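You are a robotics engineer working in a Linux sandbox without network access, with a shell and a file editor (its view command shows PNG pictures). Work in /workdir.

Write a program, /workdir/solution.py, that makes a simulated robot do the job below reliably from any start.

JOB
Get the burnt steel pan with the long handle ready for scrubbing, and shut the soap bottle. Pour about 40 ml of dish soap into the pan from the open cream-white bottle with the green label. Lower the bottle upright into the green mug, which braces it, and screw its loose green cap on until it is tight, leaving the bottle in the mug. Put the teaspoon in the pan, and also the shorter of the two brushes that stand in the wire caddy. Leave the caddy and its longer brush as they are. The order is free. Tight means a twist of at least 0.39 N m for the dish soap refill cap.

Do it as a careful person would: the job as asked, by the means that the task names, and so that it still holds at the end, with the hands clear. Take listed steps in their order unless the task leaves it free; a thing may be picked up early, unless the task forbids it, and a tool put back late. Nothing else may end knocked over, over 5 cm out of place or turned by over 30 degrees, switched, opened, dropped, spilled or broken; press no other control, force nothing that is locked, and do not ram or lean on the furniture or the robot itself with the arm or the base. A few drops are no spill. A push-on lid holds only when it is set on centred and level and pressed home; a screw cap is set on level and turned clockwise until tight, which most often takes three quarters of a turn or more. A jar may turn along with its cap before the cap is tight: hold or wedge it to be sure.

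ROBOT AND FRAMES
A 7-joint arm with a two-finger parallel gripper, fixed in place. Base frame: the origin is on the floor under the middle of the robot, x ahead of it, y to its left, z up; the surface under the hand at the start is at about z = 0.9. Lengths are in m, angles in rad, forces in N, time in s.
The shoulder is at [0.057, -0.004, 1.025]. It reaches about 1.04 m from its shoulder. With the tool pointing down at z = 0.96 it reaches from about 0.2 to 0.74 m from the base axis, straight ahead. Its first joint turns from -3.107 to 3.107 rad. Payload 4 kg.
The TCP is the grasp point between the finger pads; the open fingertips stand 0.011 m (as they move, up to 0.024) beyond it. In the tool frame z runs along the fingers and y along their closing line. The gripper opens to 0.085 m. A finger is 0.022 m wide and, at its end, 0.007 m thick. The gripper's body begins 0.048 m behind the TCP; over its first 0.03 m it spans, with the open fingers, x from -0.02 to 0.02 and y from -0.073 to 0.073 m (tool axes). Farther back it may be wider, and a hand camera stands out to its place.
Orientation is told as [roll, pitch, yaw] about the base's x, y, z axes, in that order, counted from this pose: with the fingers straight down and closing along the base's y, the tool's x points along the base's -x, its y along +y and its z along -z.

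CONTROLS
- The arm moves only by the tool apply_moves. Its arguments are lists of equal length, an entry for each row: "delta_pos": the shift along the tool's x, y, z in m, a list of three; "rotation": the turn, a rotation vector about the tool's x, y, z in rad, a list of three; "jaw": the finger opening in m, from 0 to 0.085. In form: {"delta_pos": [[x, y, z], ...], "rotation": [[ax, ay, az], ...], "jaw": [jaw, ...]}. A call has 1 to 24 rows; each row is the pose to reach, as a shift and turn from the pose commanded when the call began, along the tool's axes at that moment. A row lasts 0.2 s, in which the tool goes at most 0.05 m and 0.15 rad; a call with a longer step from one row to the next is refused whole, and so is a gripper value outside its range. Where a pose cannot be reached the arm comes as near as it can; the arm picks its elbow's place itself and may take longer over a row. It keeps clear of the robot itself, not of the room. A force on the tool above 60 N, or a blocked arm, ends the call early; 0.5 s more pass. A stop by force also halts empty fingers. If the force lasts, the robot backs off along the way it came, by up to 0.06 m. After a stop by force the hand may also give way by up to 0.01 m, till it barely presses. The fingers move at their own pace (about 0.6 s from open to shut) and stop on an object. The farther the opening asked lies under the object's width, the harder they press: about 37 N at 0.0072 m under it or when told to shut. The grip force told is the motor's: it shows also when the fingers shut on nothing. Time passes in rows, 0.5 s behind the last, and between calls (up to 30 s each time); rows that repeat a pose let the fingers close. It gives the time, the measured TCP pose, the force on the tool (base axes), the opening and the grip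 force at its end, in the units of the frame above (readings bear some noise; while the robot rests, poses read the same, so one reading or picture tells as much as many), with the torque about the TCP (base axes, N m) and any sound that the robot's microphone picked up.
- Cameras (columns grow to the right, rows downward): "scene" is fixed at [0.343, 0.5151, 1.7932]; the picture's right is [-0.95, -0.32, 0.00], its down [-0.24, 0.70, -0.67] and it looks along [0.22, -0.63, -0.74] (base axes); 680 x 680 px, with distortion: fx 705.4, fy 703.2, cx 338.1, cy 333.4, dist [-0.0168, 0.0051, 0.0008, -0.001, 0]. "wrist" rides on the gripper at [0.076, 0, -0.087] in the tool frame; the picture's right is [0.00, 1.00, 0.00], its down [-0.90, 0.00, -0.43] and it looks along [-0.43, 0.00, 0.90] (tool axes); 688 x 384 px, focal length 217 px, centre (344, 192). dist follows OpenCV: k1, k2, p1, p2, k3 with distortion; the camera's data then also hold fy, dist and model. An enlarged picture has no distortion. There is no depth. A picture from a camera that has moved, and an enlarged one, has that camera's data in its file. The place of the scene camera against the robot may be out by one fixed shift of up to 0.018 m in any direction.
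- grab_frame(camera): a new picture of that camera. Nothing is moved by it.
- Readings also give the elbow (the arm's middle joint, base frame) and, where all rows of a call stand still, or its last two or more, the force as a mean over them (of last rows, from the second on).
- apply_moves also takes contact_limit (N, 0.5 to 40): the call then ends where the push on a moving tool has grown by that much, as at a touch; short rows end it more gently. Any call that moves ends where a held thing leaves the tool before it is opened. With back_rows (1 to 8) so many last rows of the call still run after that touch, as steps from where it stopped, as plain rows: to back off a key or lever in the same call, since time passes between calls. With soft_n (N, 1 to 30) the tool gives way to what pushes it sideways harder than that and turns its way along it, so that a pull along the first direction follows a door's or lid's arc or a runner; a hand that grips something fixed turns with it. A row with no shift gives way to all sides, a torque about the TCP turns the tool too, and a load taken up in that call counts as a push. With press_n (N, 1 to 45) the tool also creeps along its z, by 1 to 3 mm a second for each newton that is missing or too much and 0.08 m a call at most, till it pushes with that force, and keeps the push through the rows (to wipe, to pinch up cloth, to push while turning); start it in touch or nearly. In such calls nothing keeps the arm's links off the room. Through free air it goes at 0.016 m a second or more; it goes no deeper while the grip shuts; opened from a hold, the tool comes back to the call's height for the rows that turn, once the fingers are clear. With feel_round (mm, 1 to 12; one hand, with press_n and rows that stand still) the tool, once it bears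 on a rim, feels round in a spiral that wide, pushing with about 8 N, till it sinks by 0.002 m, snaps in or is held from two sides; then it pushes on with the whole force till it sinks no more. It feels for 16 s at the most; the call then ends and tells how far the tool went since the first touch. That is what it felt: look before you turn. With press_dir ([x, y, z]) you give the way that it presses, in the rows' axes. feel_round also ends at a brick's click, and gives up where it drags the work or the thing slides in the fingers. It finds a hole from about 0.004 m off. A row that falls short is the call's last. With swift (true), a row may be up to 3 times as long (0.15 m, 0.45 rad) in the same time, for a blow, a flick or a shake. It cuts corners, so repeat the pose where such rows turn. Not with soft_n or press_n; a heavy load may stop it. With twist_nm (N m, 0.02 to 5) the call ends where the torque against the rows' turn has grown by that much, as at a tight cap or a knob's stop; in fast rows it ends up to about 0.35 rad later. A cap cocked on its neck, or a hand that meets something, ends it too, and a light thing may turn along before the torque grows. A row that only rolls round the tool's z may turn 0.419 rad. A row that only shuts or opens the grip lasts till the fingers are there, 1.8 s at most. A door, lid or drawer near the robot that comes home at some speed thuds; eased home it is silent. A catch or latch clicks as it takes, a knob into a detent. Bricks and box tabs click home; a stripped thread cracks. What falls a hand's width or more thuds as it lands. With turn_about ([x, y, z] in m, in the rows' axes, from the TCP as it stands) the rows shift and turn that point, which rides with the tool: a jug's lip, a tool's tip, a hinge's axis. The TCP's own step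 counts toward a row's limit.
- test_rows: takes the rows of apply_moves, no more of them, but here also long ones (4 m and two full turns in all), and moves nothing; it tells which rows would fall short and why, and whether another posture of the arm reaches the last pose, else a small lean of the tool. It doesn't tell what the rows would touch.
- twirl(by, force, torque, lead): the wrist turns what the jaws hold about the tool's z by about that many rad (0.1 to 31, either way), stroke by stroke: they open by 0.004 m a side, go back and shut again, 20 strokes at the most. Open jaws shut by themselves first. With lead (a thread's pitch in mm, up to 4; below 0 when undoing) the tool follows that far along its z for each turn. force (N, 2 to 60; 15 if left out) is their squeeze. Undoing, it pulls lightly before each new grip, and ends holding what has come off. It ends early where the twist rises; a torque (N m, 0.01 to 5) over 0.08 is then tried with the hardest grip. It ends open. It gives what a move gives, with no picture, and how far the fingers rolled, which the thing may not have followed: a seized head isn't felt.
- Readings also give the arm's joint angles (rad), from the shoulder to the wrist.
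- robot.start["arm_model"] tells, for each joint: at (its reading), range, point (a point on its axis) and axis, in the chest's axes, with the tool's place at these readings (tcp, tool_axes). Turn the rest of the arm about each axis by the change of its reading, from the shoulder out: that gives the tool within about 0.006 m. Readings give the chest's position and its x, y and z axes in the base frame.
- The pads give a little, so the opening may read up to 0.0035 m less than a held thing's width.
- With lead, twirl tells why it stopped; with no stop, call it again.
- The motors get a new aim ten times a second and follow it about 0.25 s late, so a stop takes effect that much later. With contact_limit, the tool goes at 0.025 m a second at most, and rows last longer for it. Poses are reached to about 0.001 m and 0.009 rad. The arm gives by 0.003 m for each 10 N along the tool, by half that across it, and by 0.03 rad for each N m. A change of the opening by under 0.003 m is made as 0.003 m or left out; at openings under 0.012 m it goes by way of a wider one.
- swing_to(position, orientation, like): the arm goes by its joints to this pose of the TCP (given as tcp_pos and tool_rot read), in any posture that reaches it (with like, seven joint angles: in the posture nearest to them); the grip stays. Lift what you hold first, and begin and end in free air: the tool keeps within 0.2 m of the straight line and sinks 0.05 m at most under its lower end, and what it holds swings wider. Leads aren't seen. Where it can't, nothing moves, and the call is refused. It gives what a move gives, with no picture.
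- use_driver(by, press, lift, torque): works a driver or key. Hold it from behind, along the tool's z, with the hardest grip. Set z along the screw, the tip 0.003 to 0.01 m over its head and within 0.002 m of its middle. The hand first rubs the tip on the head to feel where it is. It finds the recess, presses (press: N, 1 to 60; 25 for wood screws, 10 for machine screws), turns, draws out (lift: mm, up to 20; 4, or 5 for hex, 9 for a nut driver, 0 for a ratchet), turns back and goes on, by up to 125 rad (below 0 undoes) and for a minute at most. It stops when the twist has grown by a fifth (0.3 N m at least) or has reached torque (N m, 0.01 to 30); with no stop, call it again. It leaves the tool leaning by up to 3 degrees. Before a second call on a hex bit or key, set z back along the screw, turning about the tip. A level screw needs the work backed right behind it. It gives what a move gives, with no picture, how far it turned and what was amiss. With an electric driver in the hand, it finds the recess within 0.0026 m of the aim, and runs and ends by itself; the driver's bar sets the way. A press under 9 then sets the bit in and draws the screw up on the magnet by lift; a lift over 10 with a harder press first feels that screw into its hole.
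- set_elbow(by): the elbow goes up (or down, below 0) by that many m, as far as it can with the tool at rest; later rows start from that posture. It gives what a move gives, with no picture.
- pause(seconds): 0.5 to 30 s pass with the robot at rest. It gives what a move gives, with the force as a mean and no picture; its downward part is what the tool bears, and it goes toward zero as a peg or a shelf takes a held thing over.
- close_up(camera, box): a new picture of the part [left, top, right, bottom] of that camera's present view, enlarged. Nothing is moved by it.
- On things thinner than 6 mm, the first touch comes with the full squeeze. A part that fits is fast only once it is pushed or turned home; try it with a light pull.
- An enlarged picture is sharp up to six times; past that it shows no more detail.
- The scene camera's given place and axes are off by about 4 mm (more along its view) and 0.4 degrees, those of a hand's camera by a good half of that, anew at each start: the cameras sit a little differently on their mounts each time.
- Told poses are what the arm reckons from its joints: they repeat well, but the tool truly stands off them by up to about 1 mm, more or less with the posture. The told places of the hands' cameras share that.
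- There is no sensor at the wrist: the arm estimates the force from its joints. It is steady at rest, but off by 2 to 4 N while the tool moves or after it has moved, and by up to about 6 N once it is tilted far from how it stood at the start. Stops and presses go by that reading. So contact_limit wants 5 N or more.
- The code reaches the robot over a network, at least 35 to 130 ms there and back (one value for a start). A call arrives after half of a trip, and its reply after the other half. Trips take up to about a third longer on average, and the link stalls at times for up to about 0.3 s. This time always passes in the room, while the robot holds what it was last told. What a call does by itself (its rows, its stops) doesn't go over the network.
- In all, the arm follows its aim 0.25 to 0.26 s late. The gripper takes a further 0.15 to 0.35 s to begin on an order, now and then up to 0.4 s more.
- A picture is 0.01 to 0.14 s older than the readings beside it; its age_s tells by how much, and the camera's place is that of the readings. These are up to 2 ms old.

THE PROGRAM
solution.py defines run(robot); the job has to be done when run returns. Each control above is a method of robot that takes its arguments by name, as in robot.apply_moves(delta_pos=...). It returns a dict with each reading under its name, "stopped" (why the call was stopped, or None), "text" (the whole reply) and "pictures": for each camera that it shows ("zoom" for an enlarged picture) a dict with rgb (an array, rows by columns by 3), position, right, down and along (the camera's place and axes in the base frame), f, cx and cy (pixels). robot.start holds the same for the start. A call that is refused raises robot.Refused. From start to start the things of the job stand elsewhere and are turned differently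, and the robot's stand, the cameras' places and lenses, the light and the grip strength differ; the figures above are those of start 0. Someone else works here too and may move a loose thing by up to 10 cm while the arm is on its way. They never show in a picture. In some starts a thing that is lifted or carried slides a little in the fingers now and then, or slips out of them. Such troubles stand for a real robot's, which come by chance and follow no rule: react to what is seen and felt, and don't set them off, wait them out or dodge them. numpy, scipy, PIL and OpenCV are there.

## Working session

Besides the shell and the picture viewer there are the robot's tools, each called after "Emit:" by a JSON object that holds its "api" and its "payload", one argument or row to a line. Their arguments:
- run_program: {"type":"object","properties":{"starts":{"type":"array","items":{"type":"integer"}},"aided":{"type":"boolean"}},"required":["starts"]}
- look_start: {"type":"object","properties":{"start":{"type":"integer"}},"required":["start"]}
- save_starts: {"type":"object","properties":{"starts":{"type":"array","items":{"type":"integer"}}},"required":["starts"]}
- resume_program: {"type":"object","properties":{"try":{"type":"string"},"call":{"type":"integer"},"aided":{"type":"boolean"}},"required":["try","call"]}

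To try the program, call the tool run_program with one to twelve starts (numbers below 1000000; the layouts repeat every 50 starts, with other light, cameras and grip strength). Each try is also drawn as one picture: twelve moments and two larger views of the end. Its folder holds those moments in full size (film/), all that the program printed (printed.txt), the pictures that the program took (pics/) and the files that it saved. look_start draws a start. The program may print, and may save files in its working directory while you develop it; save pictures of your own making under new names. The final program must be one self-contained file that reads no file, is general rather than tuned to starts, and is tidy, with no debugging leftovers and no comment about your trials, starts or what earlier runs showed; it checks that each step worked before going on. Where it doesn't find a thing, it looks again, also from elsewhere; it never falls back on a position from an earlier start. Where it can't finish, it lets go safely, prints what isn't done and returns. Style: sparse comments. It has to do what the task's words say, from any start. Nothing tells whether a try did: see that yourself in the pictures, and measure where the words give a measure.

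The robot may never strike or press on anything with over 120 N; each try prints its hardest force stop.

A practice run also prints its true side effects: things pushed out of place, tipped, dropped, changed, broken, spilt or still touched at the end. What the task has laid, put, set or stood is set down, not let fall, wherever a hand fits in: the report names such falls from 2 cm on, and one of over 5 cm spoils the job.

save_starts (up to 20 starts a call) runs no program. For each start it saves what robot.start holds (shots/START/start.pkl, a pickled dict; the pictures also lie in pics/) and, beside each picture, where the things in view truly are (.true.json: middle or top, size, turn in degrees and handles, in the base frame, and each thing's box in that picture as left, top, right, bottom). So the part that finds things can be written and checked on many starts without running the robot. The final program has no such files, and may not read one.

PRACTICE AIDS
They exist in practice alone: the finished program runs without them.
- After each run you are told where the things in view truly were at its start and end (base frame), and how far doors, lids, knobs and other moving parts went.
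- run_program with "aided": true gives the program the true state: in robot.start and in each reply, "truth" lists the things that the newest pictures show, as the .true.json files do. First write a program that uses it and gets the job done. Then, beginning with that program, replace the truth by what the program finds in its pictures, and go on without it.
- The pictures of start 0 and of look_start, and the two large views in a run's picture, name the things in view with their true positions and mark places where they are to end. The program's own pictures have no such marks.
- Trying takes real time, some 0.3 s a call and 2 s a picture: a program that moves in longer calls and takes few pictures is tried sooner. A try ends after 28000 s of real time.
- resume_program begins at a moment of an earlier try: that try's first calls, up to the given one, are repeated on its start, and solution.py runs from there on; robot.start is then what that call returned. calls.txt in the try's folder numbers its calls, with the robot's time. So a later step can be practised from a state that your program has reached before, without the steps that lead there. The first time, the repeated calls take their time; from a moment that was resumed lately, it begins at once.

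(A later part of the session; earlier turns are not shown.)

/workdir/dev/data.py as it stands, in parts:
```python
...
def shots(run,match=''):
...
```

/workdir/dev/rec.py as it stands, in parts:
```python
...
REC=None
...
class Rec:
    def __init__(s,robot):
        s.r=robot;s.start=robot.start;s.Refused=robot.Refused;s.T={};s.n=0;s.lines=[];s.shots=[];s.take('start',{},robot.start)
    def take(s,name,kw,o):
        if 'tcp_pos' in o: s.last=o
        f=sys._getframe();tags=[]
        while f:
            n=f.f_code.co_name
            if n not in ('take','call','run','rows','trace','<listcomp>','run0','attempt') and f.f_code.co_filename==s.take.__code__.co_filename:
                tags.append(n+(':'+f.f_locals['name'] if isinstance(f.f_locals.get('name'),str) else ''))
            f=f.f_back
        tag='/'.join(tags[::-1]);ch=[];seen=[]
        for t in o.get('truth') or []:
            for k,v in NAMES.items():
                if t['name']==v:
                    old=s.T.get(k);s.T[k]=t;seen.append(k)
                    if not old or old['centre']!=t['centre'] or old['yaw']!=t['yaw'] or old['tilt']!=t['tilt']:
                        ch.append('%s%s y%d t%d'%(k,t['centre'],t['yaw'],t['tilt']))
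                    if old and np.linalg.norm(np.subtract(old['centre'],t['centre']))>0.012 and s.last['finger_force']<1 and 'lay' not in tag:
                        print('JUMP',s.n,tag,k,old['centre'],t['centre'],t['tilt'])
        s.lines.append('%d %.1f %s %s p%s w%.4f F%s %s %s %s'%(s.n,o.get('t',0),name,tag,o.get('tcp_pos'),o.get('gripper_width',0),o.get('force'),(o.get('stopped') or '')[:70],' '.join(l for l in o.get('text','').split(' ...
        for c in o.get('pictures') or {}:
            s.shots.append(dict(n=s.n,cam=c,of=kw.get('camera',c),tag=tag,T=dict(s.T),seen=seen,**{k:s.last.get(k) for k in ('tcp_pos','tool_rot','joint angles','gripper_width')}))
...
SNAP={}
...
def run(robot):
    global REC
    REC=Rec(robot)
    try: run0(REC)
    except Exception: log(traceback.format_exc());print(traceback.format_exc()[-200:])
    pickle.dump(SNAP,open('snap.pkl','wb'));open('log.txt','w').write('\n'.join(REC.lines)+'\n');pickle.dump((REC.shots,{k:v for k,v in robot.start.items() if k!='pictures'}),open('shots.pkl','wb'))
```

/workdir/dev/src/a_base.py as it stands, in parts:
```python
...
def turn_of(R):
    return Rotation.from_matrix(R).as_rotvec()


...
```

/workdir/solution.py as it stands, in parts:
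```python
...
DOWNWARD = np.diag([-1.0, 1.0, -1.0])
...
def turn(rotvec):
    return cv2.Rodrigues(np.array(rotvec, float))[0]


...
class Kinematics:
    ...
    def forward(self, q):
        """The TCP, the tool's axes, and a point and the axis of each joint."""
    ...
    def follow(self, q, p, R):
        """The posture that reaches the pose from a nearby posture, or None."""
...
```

View /workdir/runs/048_start593/film.png

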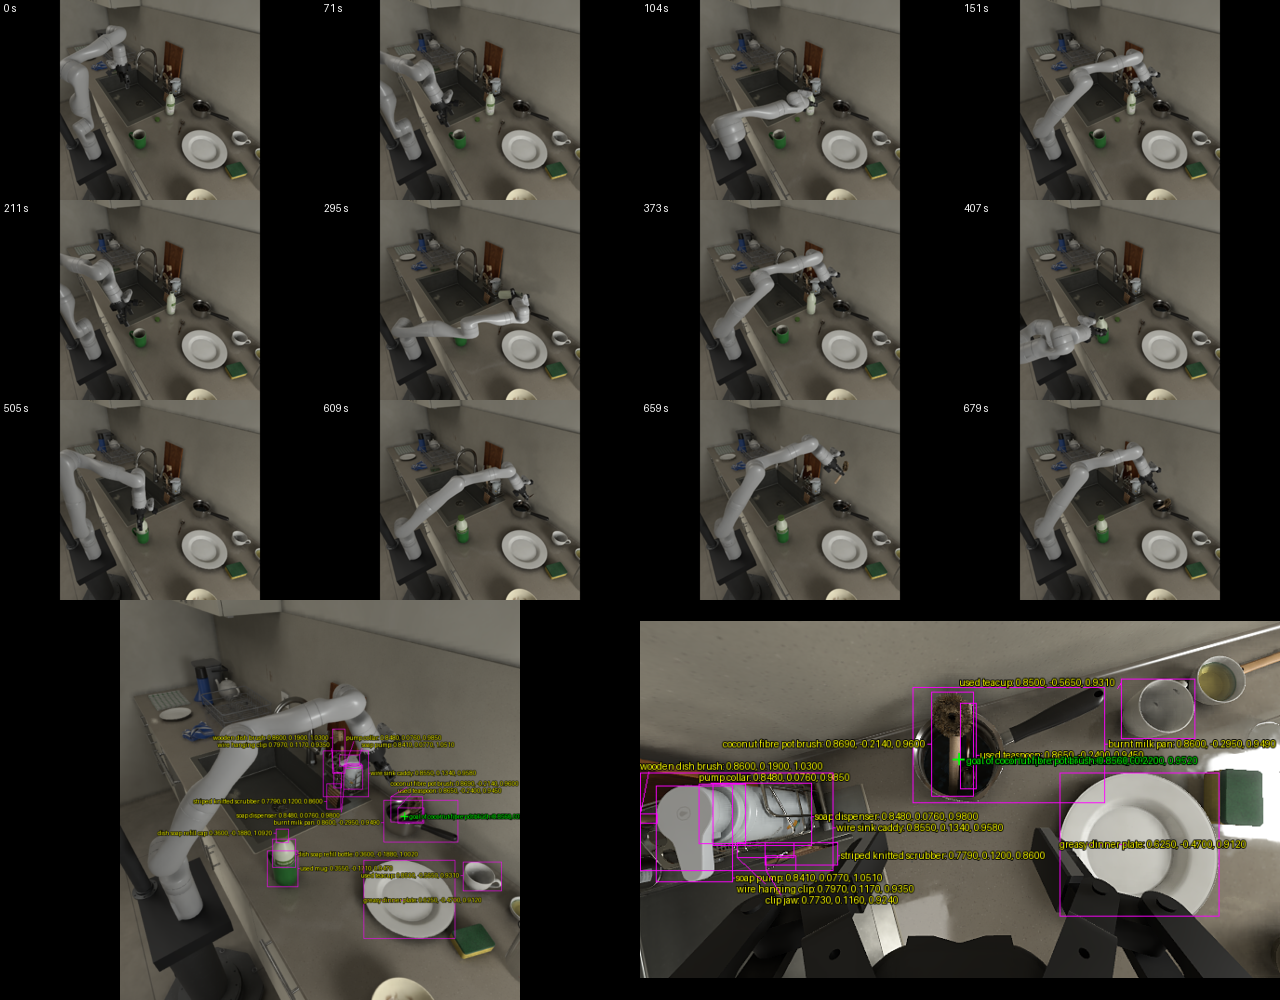

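```bash
cd /workdir && python3 - <<'E'
from PIL import Image
ims=[Image.open('runs/048_start591/pics/%s_zoom.png'%n).resize((300,300)) for n in ('151','153','173','195')]
import glob
o=Image.new('RGB',(1200,300))
for i,m in enumerate(ims): o.paste(m,(300*i,0))
o.save('view/a.png')
E
sed -n 48,112p runs/048_start593/calls.txt | cut -c1-110; sed -n 340,412p solution.py; sed -n 72,99p dev/src/f_plan.py
```

```text
48 105.0 s apply_moves
49 105.1 s close_up
50 107.8 s apply_moves
51 107.9 s close_up
52 109.8 s apply_moves
53 109.9 s close_up
54 111.9 s apply_moves
55 112.0 s close_up
56 114.3 s apply_moves
57 114.3 s close_up
58 116.9 s apply_moves
59 121.0 s apply_moves
60 121.1 s close_up
61 124.9 s apply_moves
62 125.0 s grab_frame
63 127.2 s apply_moves
64 131.6 s apply_moves
65 133.2 s pause
66 135.9 s apply_moves
67 139.3 s apply_moves
68 142.8 s apply_moves
69 144.2 s apply_moves
70 145.8 s apply_moves
71 147.2 s apply_moves
72 150.5 s apply_moves
73 150.5 s close_up
74 150.7 s grab_frame
75 154.1 s apply_moves
76 154.2 s close_up
77 154.4 s grab_frame
78 157.2 s apply_moves
79 158.0 s apply_moves
80 158.1 s close_up
81 161.1 s apply_moves
82 161.2 s close_up
83 163.2 s apply_moves
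84 163.3 s close_up
85 165.2 s apply_moves
86 165.3 s close_up
87 167.2 s apply_moves
88 168.0 s apply_moves
89 168.1 s close_up
90 170.2 s apply_moves
91 170.3 s close_up
92 172.8 s apply_moves
93 177.3 s apply_moves
94 177.4 s close_up
95 181.2 s apply_moves
96 181.2 s grab_frame
97 183.6 s apply_moves
98 188.0 s apply_moves
99 189.6 s pause
100 192.3 s apply_moves
101 195.7 s apply_moves
102 199.1 s apply_moves
103 200.5 s apply_moves
104 202.2 s apply_moves
105 203.7 s apply_moves
106 207.0 s apply_moves
107 207.1 s close_up
108 207.2 s grab_frame
109 210.6 s apply_moves
110 210.7 s close_up
111 210.9 s grab_frame
112 214.3 s apply_moves
        parts = [placed(np.vstack([hand_spheres(self.width if jaw is None else jaw), self.load]), p, R)]
        if q is not None:
            shoulder, elbow, wrist = self.model.forward(q)[2][1::2]
            parts += [beads(shoulder, elbow, 0.052, 10)[2:], beads(elbow, wrist, 0.052, 8)]
        return np.vstack(parts)

    def room(self, poses, skip=(), jaw=None, q=None):
        """The least clearance along the poses and the postures that reach them; -1 where one is out of reach."""
        least, postures = 1.0, []
        for p, R in poses:
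            q = self.model.solve(p, R) if q is None else self.model.follow(q, p, R)
            if q is None or self.model.margin(q) < 0.06:
                return -1.0, None
            least = min(least, self.world.clearance(self.body(p, R, q, jaw), skip))
            postures.append(q)
        return least, np.array(postures)

    def choose(self, options, skip=(), jaw=None, onward=False, need=0.003, enough=0.03, nimble=True):
        """Of (cost, poses, label) options, the poses and label with most room and ease for the arm."""
        best, chosen = -np.inf, None
        for cost, poses, label in sorted(options, key=lambda option: option[0]):
            if 2.0 - cost <= best:
                break
            path = through([(self.p, self.R)] * onward + poses, 0.06, 0.25)[onward:]
            room, postures = self.room(path, skip, jaw, self.q if onward else None)
            if room < need:
                continue
            ease = min(min(self.model.margin(q) + 0.1, abs(q[5]) if nimble else 1.0) for q in postures)
            rating = np.sqrt(min(room / enough, 1.0)) + min(ease / 0.35, 1.0) - cost
            if rating > best:
                best, chosen = rating, (poses, label)
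        if chosen is None:
            raise Trouble("there is no room for the hand")
        return chosen

    def stations(self, a, b, splits=2):
        """Postures to swing through from a to b, so that the hand does not sag on its way."""
        middle = (a + b) / 2
        ends = [self.model.forward(q)[0][2] for q in (a, b)]
        lowest = min(self.model.forward(q)[0][2] for q in np.linspace(a, b, 7))
        p, R = self.model.forward(middle)[:2]
        if splits == 0 or lowest > min(ends) - 0.03:
            return [b]
        middle = self.model.follow(middle, np.r_[p[:2], np.mean(ends)], R)
        return [b] if middle is None else self.stations(a, middle, splits - 1) + self.stations(middle, b, splits - 1)

    def swing_room(self, stations):
        postures = [q for a, b in zip(stations, stations[1:]) for q in np.linspace(a, b, int(np.abs(b - a).max() / 0.08) + 3)]
        return min(self.world.clearance(self.body(*self.model.forward(q)[:2], q)) for q in postures)

    def swing(self, q, splits=2):
        p, R = self.model.forward(q)[:2]
        try:
            self.note(self.robot.swing_to(position=p.tolist(), like=q.tolist(),
                                          orientation=Rotation.from_matrix(R @ DOWNWARD).as_euler("xyz").tolist()))
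        except self.robot.Refused:
            self.stopped = None
            return splits > 0 and self.swing((self.q + q) / 2, splits - 1) and self.swing(q, splits - 1)
        return not self.stopped

    def raised(self, p, R, q, height):
        """The pose lifted to that height, leant and drawn back as far as reach and room require, and its posture."""
        out, side = heading(self.model.radial(p) + np.array([0, np.pi / 2]))
        need = min(0.02, self.room([(p, R)], q=q)[0] - 0.003)
        most, found = -1.0, ((p, R), q)
        for lean, back in LIFTS:
            top = above(p, max(height, p[2] - COUNTER)) - back * out, turn(-lean * side) @ R
            room, postures = self.room(between((p, R), top, 0.05, 0.2), q=q)
            if postures is not None and room > need:
                room = self.world.clearance(self.body(*top, postures[-1]))
                if room > most + 0.005:
                    most, found = room, (top, postures[-1])
                if most > 0.03:
    def pour(self, hold, steepest):
        """The way to the pan, and the lip's spot, the azimuth and the side to pour with."""
        pan = self.world.at["pan"]
        now = wrap(azimuth_of(self.arm.R[:, 2]) - self.radial(self.arm.p))
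        options = []
        for offset, side, shy in itertools.product(np.arange(-1.2, 1.21, 0.2), (-1, 1), (0.0, 0.5, 1.0)):
            azimuth = self.radial(pan) + offset
            spot = (above(pan, 0.155 + 0.045 * shy) - 0.02 * shy * heading(azimuth)
                    - side * (0.012 + 0.014 * shy) * heading(azimuth + np.pi / 2))
            roll = [hold.tipped(spot, azimuth, side, angle) for angle in np.linspace(0, steepest, 13)]
            if self.arm.room(roll[::-4], ("bottle",))[0] > 0.003:
                options += [(0.05 * abs(offset - now) + 0.01 * k + 0.25 * shy, way + roll, (spot, azimuth, side))
                            for k, way in enumerate(self.carries(hold, spot, azimuth))]
        poses, label = self.arm.choose(options, skip=("bottle",), onward=True, enough=0.022)
        return poses[:2], label

    def stand(self, hold, place, skip):
        """The way to above the place where the bottle is to stand, and the azimuth there."""
        options = []
        for offset in np.arange(-2.1, 2.11, 0.3):
            azimuth = self.radial(place) + offset
            p, R = hold.upright(place, azimuth)
            down = [(p, R), (p - 0.08 * R[:, 2], R)]
            options += [(0.1 * abs(abs(offset) - 1.3) + 0.01 * k, way + down, azimuth)
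                        for k, way in enumerate(self.carries(hold, place, azimuth))]
        poses, azimuth = self.arm.choose(options, skip, onward=True)
        return poses[:2], azimuth
```

View /workdir/view/a.png

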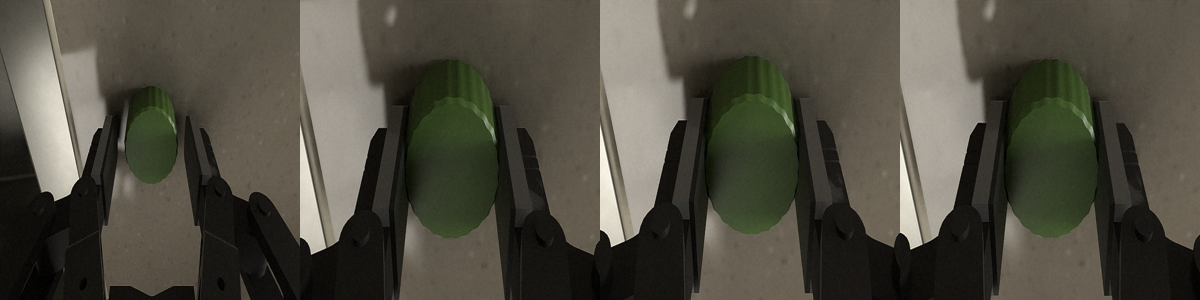

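```bash
cd /workdir/dev && python3 - <<'E'
s=open('rec.py').read()
if 's.moves' not in s:
    s=s.replace("s.shots=[];","s.shots=[];s.moves=[];",1)
    s=s.replace("        for c in o.get('pictures') or {}:","        if 'tcp_pos' in o: s.moves.append(dict(n=s.n,name=name,kw=kw,tag=tag,**{k:o.get(k) for k in ('tcp_pos','tool_rot','joint angles','elbow','stopped')}))\n        for c in o.get('pictures') or {}:",1)
    s=s.replace("pickle.dump(SNAP,open('snap.pkl','wb'));","pickle.dump(SNAP,open('snap.pkl','wb'));pickle.dump(REC.moves,open('moves.pkl','wb'));",1)
    open('rec.py','w').write(s)
E
cat src/[a-g]_*.py rec.py > ../solution.py; grep -n "def close_up" -A24 src/e_eyes.py; grep -n "grey" src/e_eyes.py; cat ../runs/048_start591/pics/153_zoom.json | tr -d ' \n'; ls
```

```text
46:    def close_up(self, point, half, masked=True):
47-        right, down, along = EYE_AXES @ (self.arm.R.T @ (point - self.arm.p) - EYE)
48-        scale = self.lens["f"] / max(along, 0.02)
49-        size = np.array(self.lens["rgb"].shape[1::-1])
50-        half = min(half * scale, size[1] / 2)
51-        middle = np.clip([self.lens["cx"] + scale * right, self.lens["cy"] + scale * down], half, size - half)
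52-        box = np.r_[middle - half, middle + half].round().astype(int).tolist()
53-        return self.view(self.robot.close_up(camera="wrist", box=box)["pictures"]["zoom"], "wrist", masked)
54-
55-    def sweep(self, outlooks):
56-        views = []
57-        for azimuth, reach, facing, tilt in outlooks:
58-            self.arm.travel(above(self.arm.model.shoulder + reach * heading(self.ahead + azimuth), 0.38),
59-                            tool_axes(self.ahead + facing, tilt))
60-            views.append(self.frame("wrist"))
61-        return views
62-
63-    def past_bottle(self, view):
64-        foot = self.world.at.get("bottle")
65-        if foot is not None:
66-            view.hide(np.vstack([beads(foot + 0.03 * UP, foot + SHOULDER_H * UP, BOTTLE_R + 0.002, 6),
67-                                 [*(foot + 0.18 * UP), 0.024]]))
68-        return view
69-
70-    def locate(self, name, views, centre=None, half=0.6, rejected=()):
26:        self.grey = {"scene": None, "wrist": None}
35:        arm, view = self.arm, View(picture, self.grey[camera], self.correction[camera])
100:        self.grey["wrist"] = np.mean([view.grey for view in views], axis=0)
{"position":[0.6057,-0.0569,1.0155],"right":[-0.1019,-0.9948,-0.0008],"down":[-0.9004,0.0919,0.4252],"along":[-0.423,0.0441,-0.9051],"f":700.9,"cx":344.0,"cy":71.0,"age_s":0.088}__pycache__
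ax.npy
ax.pkl
bx.sh
caps.py
collect.py
common.py
creep.py
data.py
dbg.py
e.py
e1.py
e2.py
e3.py
e4.py
e5.py
e6.py
e7.py
e8.py
ed.py
ends.py
ex_air.txt
ex_tight.txt
fake.py
fake_more.py
fin.py
final_041.py
final_042.py
final_046.py
kin0.py
l.py
lg.sh
lib0.py
pv.py
pw.py
r1.py
r2.py
r3.py
r4.py
r5.py
r6.py
r7.py
rec.py
res.py
sh.py
src
src_040
src_old
stub.py
sv.py
t.py
t1.py
t10.py
t11.py
t12.py
t13.py
t14.py
t15.py
t2.py
t3.py
t4.py
t5.py
t6.py
t7.py
t8.py
t9.py
tax.py
tax0.py
tc.py
tcal.py
tcapon.py
tk.py
tlev.py
tm.py
tplan.py
tprof.py
trel.py
tunw.py
tw.sh
tws.py
v.py
x1.py
x2.py
x3.py
```

Emit:
{"api": "run_program", "payload": {
  "starts": [591,593],
  "aided": true
}}

```text
start 591: the program ran to its end; ended at 449 s after 291 calls; force stops 0; side effects: none; picture: runs/049_start591/film.png
truly, at the start (base frame, m): dish soap refill bottle middle [0.661, -0.024, 0.995], turned -62.0 degrees; burnt milk pan middle [0.874, -0.236, 0.949], turned -72.0 degrees; used mug middle [0.414, -0.368, 0.947], turned -77.0 degrees; used teaspoon middle [0.636, -0.169, 0.907], turned 46.0 degrees; coconut fibre pot brush middle [0.813, 0.235, 1.004], turned 130.0 degrees; dish soap refill cap middle [0.53, -0.05, 0.909], turned -90.0 degrees
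truly, at the end (base frame, m): dish soap refill bottle middle [0.412, -0.348, 1.002], turned -80.0 degrees; burnt milk pan middle [0.874, -0.236, 0.949], turned -72.0 degrees; used mug middle [0.415, -0.366, 0.947], turned -80.0 degrees; used teaspoon middle [0.866, -0.192, 0.948], turned 153.0 degrees; coconut fibre pot brush middle [0.867, -0.157, 0.958], turned 123.0 degrees; soap pump middle [0.841, 0.127, 1.051], slid to -0.0 (shut 0.0, open 0.011); pump collar middle [0.849, 0.126, 0.985], turned -92.0 degrees; soap dispenser middle [0.849, 0.126, 0.98], turned -92.0 degrees; dish soap refill cap middle [0.53, -0.049, 0.909], turned -87.0 degrees; clip jaw middle [0.773, 0.166, 0.924], turned to -0.0 degrees (shut -20.0, open 24.0); wire hanging clip middle [0.797, 0.167, 0.935], turned -90.0 degrees; greasy dinner plate middle [0.625, -0.42, 0.912], turned -90.0 degrees; wire sink caddy middle [0.856, 0.184, 0.958], turned -90.0 degrees; wooden dish brush middle [0.861, 0.24, 1.03], turned 145.0 degrees; striped knitted scrubber middle [0.778, 0.17, 0.86], its own corners [[0.776, 0.213, 0.814], [0.777, 0.138, 0.805], [0.785, 0.127, 0.906], [0.778, 0.201, 0.915]], 16% lying open; used teacup middle [0.85, -0.515, 0.931], turned -60.0 degrees
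truly, parts that move: tap spout turns from 0 (shut) to 55 (open) degrees: 0 at the start, 0 to 0 on the way, 0 at the end; cutlery unit drawer slides from 0 (shut) to 565 (open) mm: 0 at the start, 0 to 0 on the way, 0 at the end; soap pump slides from 0 (shut) to 11 (open) mm: -0 at the start, -0 to -0 on the way, -0 at the end; clip jaw turns from -20 (shut) to 24 (open) degrees: -0 at the start, -0 to -0 on the way, -0 at the end; tap lever turns from 0 (shut) to 18 (open) degrees: 0 at the start, 0 to 0 on the way, 0 at the end; tap heat hub turns from 0 (shut) to 70 (open) degrees: -0 at the start, -0 to -0 on the way, -0 at the end
The soap step was broken off: the bottle was not where the hand went for it.
standing 303.4 0.0
dose -1 98 4.7 34 304.0 274.8 True
dose -1 66 3.1 10 275.4 264.6 True
hollow 0.31 None
The cap step was broken off: the cap does not sit level in the hand.
hollow 0.24 None
The cap step was broken off: the cap does not sit level in the hand.
hollow 0.19 None
The cap step was broken off: the cap does not sit level in the hand.
hollow 0.2 None
The cap step was broken off: the cap does not sit level in the hand.
hollow 0.27 None
The cap step was broken off: the cap does not sit level in the hand.
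hollow 0.24 None
The cap step was broken off: the cap does not sit level in the hand.
Not done: screwing the cap on (the cap does not sit level in the hand).
Soap poured: 37 ml. Twist on the cap: 0.00 N m.

start 593: the program ran to its end; ended at 618 s after 379 calls; force stops 0; side effects: none; picture: runs/049_start593/film.png
truly, at the start (base frame, m): dish soap refill bottle middle [0.657, -0.086, 0.995], turned -16.0 degrees; burnt milk pan middle [0.86, -0.295, 0.949], turned -84.0 degrees; used mug middle [0.314, -0.2, 0.947], turned 122.0 degrees; used teaspoon middle [0.626, -0.256, 0.907], turned 34.0 degrees; coconut fibre pot brush middle [0.813, 0.185, 1.004], turned 130.0 degrees; dish soap refill cap middle [0.53, -0.1, 0.909], turned -90.0 degrees
truly, at the end (base frame, m): dish soap refill bottle middle [0.334, -0.205, 1.002], turned -43.0 degrees; burnt milk pan middle [0.86, -0.295, 0.949], turned -84.0 degrees; used mug middle [0.326, -0.19, 0.947], turned 116.0 degrees; used teaspoon middle [0.864, -0.24, 0.944], turned 172.0 degrees; coconut fibre pot brush middle [0.869, -0.213, 0.96], turned 108.0 degrees; soap pump middle [0.841, 0.076, 1.051], slid to -0.0 (shut 0.0, open 0.011); pump collar middle [0.848, 0.076, 0.985], turned -91.0 degrees; soap dispenser middle [0.848, 0.076, 0.98], turned -91.0 degrees; wire hanging clip middle [0.797, 0.117, 0.935], turned -90.0 degrees; clip jaw middle [0.772, 0.116, 0.924], turned to -0.0 degrees (shut -20.0, open 24.0); greasy dinner plate middle [0.625, -0.47, 0.912], turned -90.0 degrees; wooden dish brush middle [0.86, 0.19, 1.03], turned 146.0 degrees; wire sink caddy middle [0.855, 0.134, 0.958], turned -90.0 degrees; dish soap refill cap middle [0.334, -0.205, 1.092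], turned -107.0 degrees; striped knitted scrubber middle [0.779, 0.12, 0.86], its own corners [[0.776, 0.163, 0.813], [0.777, 0.087, 0.805], [0.785, 0.076, 0.906], [0.777, 0.151, 0.915]], 14% lying open; used teacup middle [0.85, -0.565, 0.931], turned -60.0 degrees
truly, parts that move: tap spout turns from 0 (shut) to 55 (open) degrees: 0 at the start, 0 to 0 on the way, 0 at the end; cutlery unit drawer slides from 0 (shut) to 565 (open) mm: 0 at the start, 0 to 0 on the way, 0 at the end; soap pump slides from 0 (shut) to 11 (open) mm: -0 at the start, -0 to -0 on the way, -0 at the end; clip jaw turns from -20 (shut) to 24 (open) degrees: -0 at the start, -0 to -0 on the way, -0 at the end; tap lever turns from 0 (shut) to 18 (open) degrees: 0 at the start, 0 to 0 on the way, 0 at the end; tap heat hub turns from 0 (shut) to 70 (open) degrees: -0 at the start, -0 to -0 on the way, -0 at the end
standing 296.4 0.0
The soap step was broken off: stopped in row 3: the arm was blocked (upper arm on something outside).
standing 297.0 -0.6
The soap step was broken off: stopped in row 3: the arm was blocked (upper arm on something outside).
standing 298.3 -1.9
dose -1 51 4.7 7 299.6 282.4 True
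The soap step was broken off: the dose is not measured out.
standing 285.0 11.4
dose -1 92 3.3 24 284.3 259.6 False
The soap step was broken off: the dose is not measured out.
standing 258.3 38.1
hollow 0.3 None
cap on [ 0.3  0.5 -9.6] [-0.5  0.  26.9]
twists -0.14 0 0.0
twists -0.11 6 0.52
Soap poured: 38 ml. Twist on the cap: 0.52 N m.
```

```bash
cd /workdir/dev && cp final_046.py ../solution.py && cat > elb.py <<'E'
import pickle,sys,glob
src=''.join(open(f).read() for f in sorted(glob.glob('/workdir/dev/src/[a-g]_*.py')))
exec(src);log=say=lambda *a:None
np.set_printoptions(precision=2,suppress=True,linewidth=200)
def load(d):
    return pickle.load(open(d+'/moves.pkl','rb')),Kinematics(pickle.load(open(d+'/shots.pkl','rb'))[1])
def pose(m): return np.array(m['tcp_pos']),Rotation.from_euler('xyz',m['tool_rot']).as_matrix()@DOWNWARD
def rowsof(a,b):
    p,R=pose(a);return [(p+R@np.array(d),R@turn(r)) for d,r in zip(b['kw']['delta_pos'],b['kw']['rotation'])]
if __name__=='__main__':
    M,K=load(sys.argv[1]);print(K.low,K.high)
    for a,b in zip(M,M[1:]):
        if not int(sys.argv[2])<=b['n']<=int(sys.argv[3]): continue
        q=np.array(a['joint angles'])
        if np.abs(q-b['joint angles']).max()<0.1: continue
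        if b['name']=='apply_moves':
            for p,R in rowsof(a,b):
                q=K.follow(q,p,R) if q is not None else None
        print(b['n'],b['name'][:5],b['tag'][-22:],np.array(b['joint angles']),'elb',np.array(b['elbow']),'pred',None if q is None else (q[2].round(2),K.forward(q)[2][3][2].round(2)),'STOP' if b['stopped'] else '')
E
python3 elb.py ../runs/049_start593 38 175
```

```text
[-3.05 -2.2  -3.05  0.03 -3.05 -2.04 -3.05] [3.05 2.2  3.05 2.53 3.05 2.04 3.05]
40 apply /hover:mug/travel/move [-1.27 -0.29 -0.39  1.89 -0.17  1.23  0.22] elb [0.02 0.11 1.43] pred (np.float64(0.08), np.float64(1.43)) 
43 apply ver:bottle/travel/move [-0.57  0.5  -0.82  1.07  0.44  1.42 -0.27] elb [ 0.22 -0.11  1.4 ] pred (np.float64(-0.09), np.float64(1.41)) 
45 apply ake_bottle/travel/move [-1.44  0.9  -1.45  1.65  0.25  0.71  0.87] elb [ 0.09 -0.32  1.29] pred (np.float64(-0.13), np.float64(1.41)) 
56 apply soap/lift [-1.21  0.79 -1.41  1.39  0.22  0.84  0.74] elb [ 0.16 -0.28  1.32] pred (np.float64(-0.17), np.float64(1.41)) 
57 apply soap/pour/move [-0.7   1.   -1.06  0.56  0.38  1.02  0.61] elb [ 0.33 -0.23  1.25] pred (np.float64(-0.01), np.float64(1.3)) 
59 apply our/tip/carry:pan/move [-0.74  1.4  -1.26  0.44 -0.08  1.29  0.24] elb [ 0.36 -0.29  1.1 ] pred (np.float64(-0.07), np.float64(1.16)) 
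61 apply soap/pour/tip/move [-0.72  1.41 -1.29  0.35 -0.17  1.38  0.08] elb [ 0.36 -0.28  1.1 ] pred (np.float64(-0.54), np.float64(1.11)) STOP
62 apply soap/pour/tip [-0.71  0.97 -1.01  0.66  0.32  0.97  0.6 ] elb [ 0.32 -0.23  1.27] pred (np.float64(0.03), np.float64(1.31)) 
64 apply let_go/put_down/move [-0.98  0.96 -1.36  0.96  0.16  1.32  1.11] elb [ 0.24 -0.29  1.27] pred (np.float64(-0.1), np.float64(1.36)) 
65 apply et_go/put_down/feel/go [-1.03  1.03 -1.34  1.12  0.18  1.18  1.18] elb [ 0.23 -0.31  1.25] pred (np.float64(-0.01), np.float64(1.35)) 
66 apply et_go/put_down/feel/go [-1.05  1.11 -1.33  1.22  0.23  1.07  1.2 ] elb [ 0.24 -0.33  1.22] pred (np.float64(-0.02), np.float64(1.33)) STOP
68 apply wn/release/withdraw/go [-1.14  1.06 -1.37  1.11  0.2   1.26  1.24] elb [ 0.2  -0.34  1.23] pred (np.float64(-0.49), np.float64(1.33)) 
69 apply let_go/rise/go [-1.06  0.96 -1.38  0.88  0.14  1.46  1.17] elb [ 0.22 -0.3   1.27] pred (np.float64(-0.41), np.float64(1.35)) 
70 apply /hover:pan/travel/move [-0.49  0.73 -0.61  0.76  0.48  1.25 -0.2 ] elb [ 0.3  -0.14  1.34] pred (np.float64(0.15), np.float64(1.36)) 
73 apply /hover:mug/travel/move [-1.26 -0.29 -0.38  1.88 -0.17  1.24  0.23] elb [0.02 0.12 1.43] pred (np.float64(0.08), np.float64(1.43)) 
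76 apply ver:bottle/travel/move [-0.56  0.5  -0.81  1.07  0.44  1.41 -0.27] elb [ 0.22 -0.11  1.4 ] pred (np.float64(-0.09), np.float64(1.41)) 
78 apply ake_bottle/travel/move [-1.4   0.95 -1.42  1.65  0.29  0.68  0.88] elb [ 0.11 -0.33  1.28] pred (np.float64(-0.15), np.float64(1.4)) 
88 apply soap/lift [-1.18  0.81 -1.41  1.36  0.24  0.86  0.73] elb [ 0.17 -0.28  1.32] pred (np.float64(-0.17), np.float64(1.41)) 
89 apply soap/pour/move [-0.7   1.   -1.05  0.56  0.36  1.03  0.61] elb [ 0.32 -0.23  1.26] pred (np.float64(-0.01), np.float64(1.3)) 
91 apply our/tip/carry:pan/move [-0.74  1.41 -1.28  0.43 -0.05  1.3   0.23] elb [ 0.36 -0.29  1.1 ] pred (np.float64(-0.07), np.float64(1.16)) 
93 apply soap/pour/tip/move [-0.75  1.42 -1.33  0.39 -0.15  1.36  0.09] elb [ 0.36 -0.29  1.1 ] pred (np.float64(-0.55), np.float64(1.11)) STOP
94 apply soap/pour/tip [-0.72  0.97 -1.03  0.66  0.35  0.96  0.59] elb [ 0.31 -0.23  1.27] pred (np.float64(0.03), np.float64(1.31)) 
96 apply let_go/put_down/move [-0.99  0.97 -1.39  0.96  0.19  1.33  1.1 ] elb [ 0.24 -0.29  1.27] pred (np.float64(-0.1), np.float64(1.36)) 
97 apply et_go/put_down/feel/go [-1.04  1.04 -1.36  1.12  0.21  1.18  1.15] elb [ 0.23 -0.32  1.24] pred (np.float64(-0.01), np.float64(1.35)) 
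100 apply wn/release/withdraw/go [-1.13  1.06 -1.37  1.1   0.19  1.27  1.24] elb [ 0.2  -0.34  1.23] pred (np.float64(-0.48), np.float64(1.33)) 
101 apply let_go/rise/go [-1.06  0.96 -1.38  0.87  0.14  1.48  1.17] elb [ 0.22 -0.3   1.27] pred (np.float64(-0.41), np.float64(1.34)) 
102 apply /hover:pan/travel/move [-0.49  0.73 -0.61  0.76  0.48  1.25 -0.2 ] elb [ 0.3  -0.14  1.34] pred (np.float64(0.15), np.float64(1.36)) 
105 apply /hover:mug/travel/move [-1.26 -0.29 -0.39  1.87 -0.17  1.24  0.24] elb [0.02 0.11 1.43] pred (np.float64(0.07), np.float64(1.43)) 
108 apply ver:bottle/travel/move [-0.56  0.5  -0.81  1.07  0.45  1.41 -0.28] elb [ 0.22 -0.11  1.4 ] pred (np.float64(-0.09), np.float64(1.41)) 
110 apply ake_bottle/travel/move [-1.4   0.95 -1.43  1.65  0.3   0.69  0.87] elb [ 0.11 -0.33  1.28] pred (np.float64(-0.15), np.float64(1.4)) 
120 apply soap/lift [-1.18  0.81 -1.41  1.36  0.24  0.85  0.74] elb [ 0.17 -0.28  1.32] pred (np.float64(-0.18), np.float64(1.41)) 
121 apply soap/pour/move [-0.7   1.   -1.05  0.56  0.36  1.03  0.61] elb [ 0.32 -0.23  1.26] pred (np.float64(-0.01), np.float64(1.3)) 
123 apply our/tip/carry:pan/move [-0.75  1.41 -1.29  0.45 -0.04  1.28  0.24] elb [ 0.36 -0.29  1.1 ] pred (np.float64(-0.07), np.float64(1.16)) 
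125 apply soap/pour/tip/move [-0.73  1.45 -1.34  0.38 -0.14  1.34  0.1 ] elb [ 0.36 -0.29  1.08] pred (np.float64(-0.56), np.float64(1.12)) 
128 apply soap/pour/tip [-0.75  1.32 -1.23  0.5  -0.    1.23  0.31] elb [ 0.35 -0.29  1.14] pred (np.float64(0.06), np.float64(1.2)) 
129 apply soap/pour/tip [-0.73  0.97 -1.04  0.69  0.35  0.94  0.58] elb [ 0.31 -0.24  1.27] pred (np.float64(-0.01), np.float64(1.31)) 
132 apply _in_mug/carry:mug/move [-2.31  0.9  -1.91  1.79  0.09  1.15  1.04] elb [-0.17 -0.23  1.29] pred (np.float64(0.06), np.float64(1.44)) 
136 apply p/stand_in_mug/feel/go [-2.27  1.03 -1.72  2.03  0.23  0.89  1.12] elb [-0.18 -0.27  1.25] pred (np.float64(-0.0), np.float64(1.43)) STOP
138 apply ap/release/withdraw/go [-2.4   1.04 -1.81  1.87  0.19  1.16  1.16] elb [-0.21 -0.23  1.24] pred (np.float64(-1.03), np.float64(1.41)) 
141 apply let_go/rise/go [-2.4   0.94 -1.92  1.68  0.09  1.33  1.09] elb [-0.2  -0.22  1.28] pred (np.float64(-1.23), np.float64(1.42)) 
142 apply /hover:pan/travel/move [-0.51  0.73 -0.68  0.77  0.54  1.25 -0.22] elb [ 0.3  -0.14  1.34] pred (np.float64(0.05), np.float64(1.36)) 
145 swing tle/travel/swing/swing [-0.59  0.24 -0.35  1.28  0.28  1.28 -0.11] elb [ 0.14 -0.06  1.43] pred (np.float64(-0.68), np.float64(1.34)) 
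146 swing avel/swing/swing/swing [-0.71 -0.01 -0.27  1.54  0.14  1.29 -0.06] elb [ 0.05 -0.    1.45] pred (np.float64(-0.35), np.float64(1.43)) 
147 apply hover:bottle/travel/go [-0.54 -0.27  0.08  1.81  0.03  1.3  -0.03] elb [-0.04  0.05  1.43] pred (np.float64(-0.03), np.float64(1.43)) 
149 apply ake_bottle/travel/move [ 0.43 -0.84  1.43  2.1  -0.06  0.97  1.41] elb [-0.22 -0.14  1.31] pred (np.float64(0.31), np.float64(1.44)) 
159 apply soap/lift [ 0.47 -0.66  1.2   1.96 -0.22  1.02  1.22] elb [-0.16 -0.12  1.36] pred (np.float64(0.85), np.float64(1.2)) 
160 apply soap/pour/move [ 0.05  0.84  1.05  0.92 -1.31  0.98  0.8 ] elb [0.38 0.01 1.3 ] pred (np.float64(0.1), np.float64(1.34)) 
162 apply our/tip/carry:pan/move [-0.26  1.01  0.55  1.1  -1.92  1.27  0.7 ] elb [ 0.4  -0.1   1.25] pred (np.float64(-0.1), np.float64(1.26)) 
164 apply soap/pour/tip/move [-0.3   1.04  0.47  1.11 -2.03  1.35  0.6 ] elb [ 0.41 -0.11  1.24] pred (np.float64(0.15), np.float64(1.25)) 
166 apply soap/pour/tip [-0.21  0.96  0.61  1.1  -1.84  1.21  0.73] elb [ 0.4  -0.08  1.26] pred (np.float64(0.08), np.float64(1.28)) 
167 apply soap/pour/tip [ 0.09  0.83  1.05  0.96 -1.29  0.95  0.8 ] elb [0.37 0.02 1.3 ] pred (np.float64(0.17), np.float64(1.35)) 
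170 apply _in_mug/carry:mug/move [-0.43  0.15  1.1   1.85 -0.89  1.75  2.19] elb [ 0.12 -0.04  1.44] pred (np.float64(0.07), np.float64(1.44)) 
174 apply p/stand_in_mug/feel/go [-0.56  0.39  1.07  2.08 -0.98  1.67  2.59] elb [ 0.2  -0.1   1.41] pred (np.float64(-0.0), np.float64(1.43)) STOP
```

```bash
cd /workdir/dev && cat > elb2.py <<'E'
from elb import *
D=[]
for d in sorted(glob.glob('/workdir/runs/049*')):
    M,K=load(d)
    for a,b in zip(M,M[1:]):
        if b['name']=='apply_moves' and not b['stopped'] and 'press_n' not in b['kw']:
            D.append((K,np.array(a['joint angles']),rowsof(a,b),np.array(b['joint angles']),b))
def jac(K,q):
    tcp,tool,points,axes=K.forward(q)
    return tcp,tool,np.vstack([np.cross(axes,tcp-points).T,axes.T])
def null(K,q):
    n=np.linalg.svd(jac(K,q)[2])[2][-1];return n*np.sign(n[2])
def sim(K,q,rows,alpha=0,home=None,w=np.ones(7)):
    for p,R in rows:
        for k in range(4):
            tcp,tool,J=jac(K,q)
            e=np.r_[p-tcp,turn_of(R@tool.T)]
            inv=(J*w).T@np.linalg.inv((J*w)@J.T+1e-5*np.eye(6))
            q=q+inv@e+(k==0)*alpha*(np.eye(7)-inv@J)@((K.at if home is None else home)-q)
    return q
if __name__=='__main__':
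    print(len(D),D[0][0].at,D[-1][0].at)
    big=[x for x in D if np.abs(x[1]-x[3]).max()>0.3]
    for al,h in ((0,None),(0.005,None),(0.02,None),(0.005,np.zeros(7)),(0.02,np.zeros(7))):
        e=np.array([np.abs(sim(K,q,r,al,h)-q1).max() for K,q,r,q1,_ in big]);print(al,h is None,len(e),np.percentile(e,[50,75,90,100]))
    for K,q,r,q1,b in big[-60:-20]:
        s=sim(K,q,r);print(b['n'],len(r),q1,'miss %.2f'%(null(K,q1)@(q1-s)))
E
python3 elb2.py
```

```text
366 [ 2.1  -0.59  1.11  1.36  0.57  2.    2.33] [ 1.93 -0.31  1.35  1.37  0.31  1.83  2.63]
0 True 123 [0.02 0.04 0.09 2.54]
0.005 True 123 [0.08 0.13 0.2  2.55]
0.02 True 123 [0.28 0.45 0.62 0.87]
0.005 False 123 [0.02 0.06 0.1  2.52]
0.02 False 123 [0.07 0.15 0.25 2.46]
32 15 [-0.6   0.11 -0.21  1.48  0.12  1.58 -1.87] miss 0.37
34 18 [-0.44  0.79 -0.59  0.62  0.49  1.31 -0.16] miss 0.01
40 13 [-1.27 -0.29 -0.39  1.89 -0.17  1.23  0.22] miss -0.05
43 10 [-0.57  0.5  -0.82  1.07  0.44  1.42 -0.27] miss 0.09
45 10 [-1.44  0.9  -1.45  1.65  0.25  0.71  0.87] miss -0.05
57 10 [-0.7   1.   -1.06  0.56  0.38  1.02  0.61] miss -0.00
59 15 [-0.74  1.4  -1.26  0.44 -0.08  1.29  0.24] miss 0.05
62 19 [-0.71  0.97 -1.01  0.66  0.32  0.97  0.6 ] miss 0.00
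64 10 [-0.98  0.96 -1.36  0.96  0.16  1.32  1.11] miss 0.00
70 13 [-0.49  0.73 -0.61  0.76  0.48  1.25 -0.2 ] miss 0.00
73 13 [-1.26 -0.29 -0.38  1.88 -0.17  1.24  0.23] miss -0.01
76 10 [-0.56  0.5  -0.81  1.07  0.44  1.41 -0.27] miss 0.10
78 10 [-1.4   0.95 -1.42  1.65  0.29  0.68  0.88] miss -0.06
89 10 [-0.7   1.   -1.05  0.56  0.36  1.03  0.61] miss 0.04
91 15 [-0.74  1.41 -1.28  0.43 -0.05  1.3   0.23] miss -0.00
94 19 [-0.72  0.97 -1.03  0.66  0.35  0.96  0.59] miss 0.00
96 10 [-0.99  0.97 -1.39  0.96  0.19  1.33  1.1 ] miss -0.00
102 13 [-0.49  0.73 -0.61  0.76  0.48  1.25 -0.2 ] miss 0.00
105 13 [-1.26 -0.29 -0.39  1.87 -0.17  1.24  0.24] miss -0.03
108 10 [-0.56  0.5  -0.81  1.07  0.45  1.41 -0.28] miss 0.09
110 10 [-1.4   0.95 -1.43  1.65  0.3   0.69  0.87] miss -0.05
121 10 [-0.7   1.   -1.05  0.56  0.36  1.03  0.61] miss 0.04
123 15 [-0.75  1.41 -1.29  0.45 -0.04  1.28  0.24] miss -0.01
129 10 [-0.73  0.97 -1.04  0.69  0.35  0.94  0.58] miss -0.02
132 22 [-2.31  0.9  -1.91  1.79  0.09  1.15  1.04] miss -0.01
142 13 [-0.51  0.73 -0.68  0.77  0.54  1.25 -0.22] miss -0.02
147 3 [-0.54 -0.27  0.08  1.81  0.03  1.3  -0.03] miss 0.36
149 11 [ 0.43 -0.84  1.43  2.1  -0.06  0.97  1.41] miss -0.50
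159 8 [ 0.47 -0.66  1.2   1.96 -0.22  1.02  1.22] miss -0.00
160 23 [ 0.05  0.84  1.05  0.92 -1.31  0.98  0.8 ] miss -0.32
162 15 [-0.26  1.01  0.55  1.1  -1.92  1.27  0.7 ] miss -0.00
167 10 [ 0.09  0.83  1.05  0.96 -1.29  0.95  0.8 ] miss 0.01
170 22 [-0.43  0.15  1.1   1.85 -0.89  1.75  2.19] miss -0.02
180 13 [ 0.04  0.74  0.88  0.78 -0.69  1.32  0.29] miss 0.01
187 11 [ 0.43 -0.83  1.43  2.11 -0.07  0.96  1.42] miss -0.30
200 11 [-0.45 -0.27  0.14  1.8   0.06  1.3  -0.07] miss 0.04
208 5 [-0.23  0.46 -0.02  1.46  0.01  1.23 -0.01] miss 0.01
215 14 [-0.68  0.07  0.02  1.36  0.    1.71  1.55] miss 0.04
228 13 [-0.55  0.08  0.12  1.33 -0.01  1.73  0.12] miss 0.01
229 12 [-0.6   0.07  0.06  1.38 -0.01  1.69  1.51] miss 0.02
```

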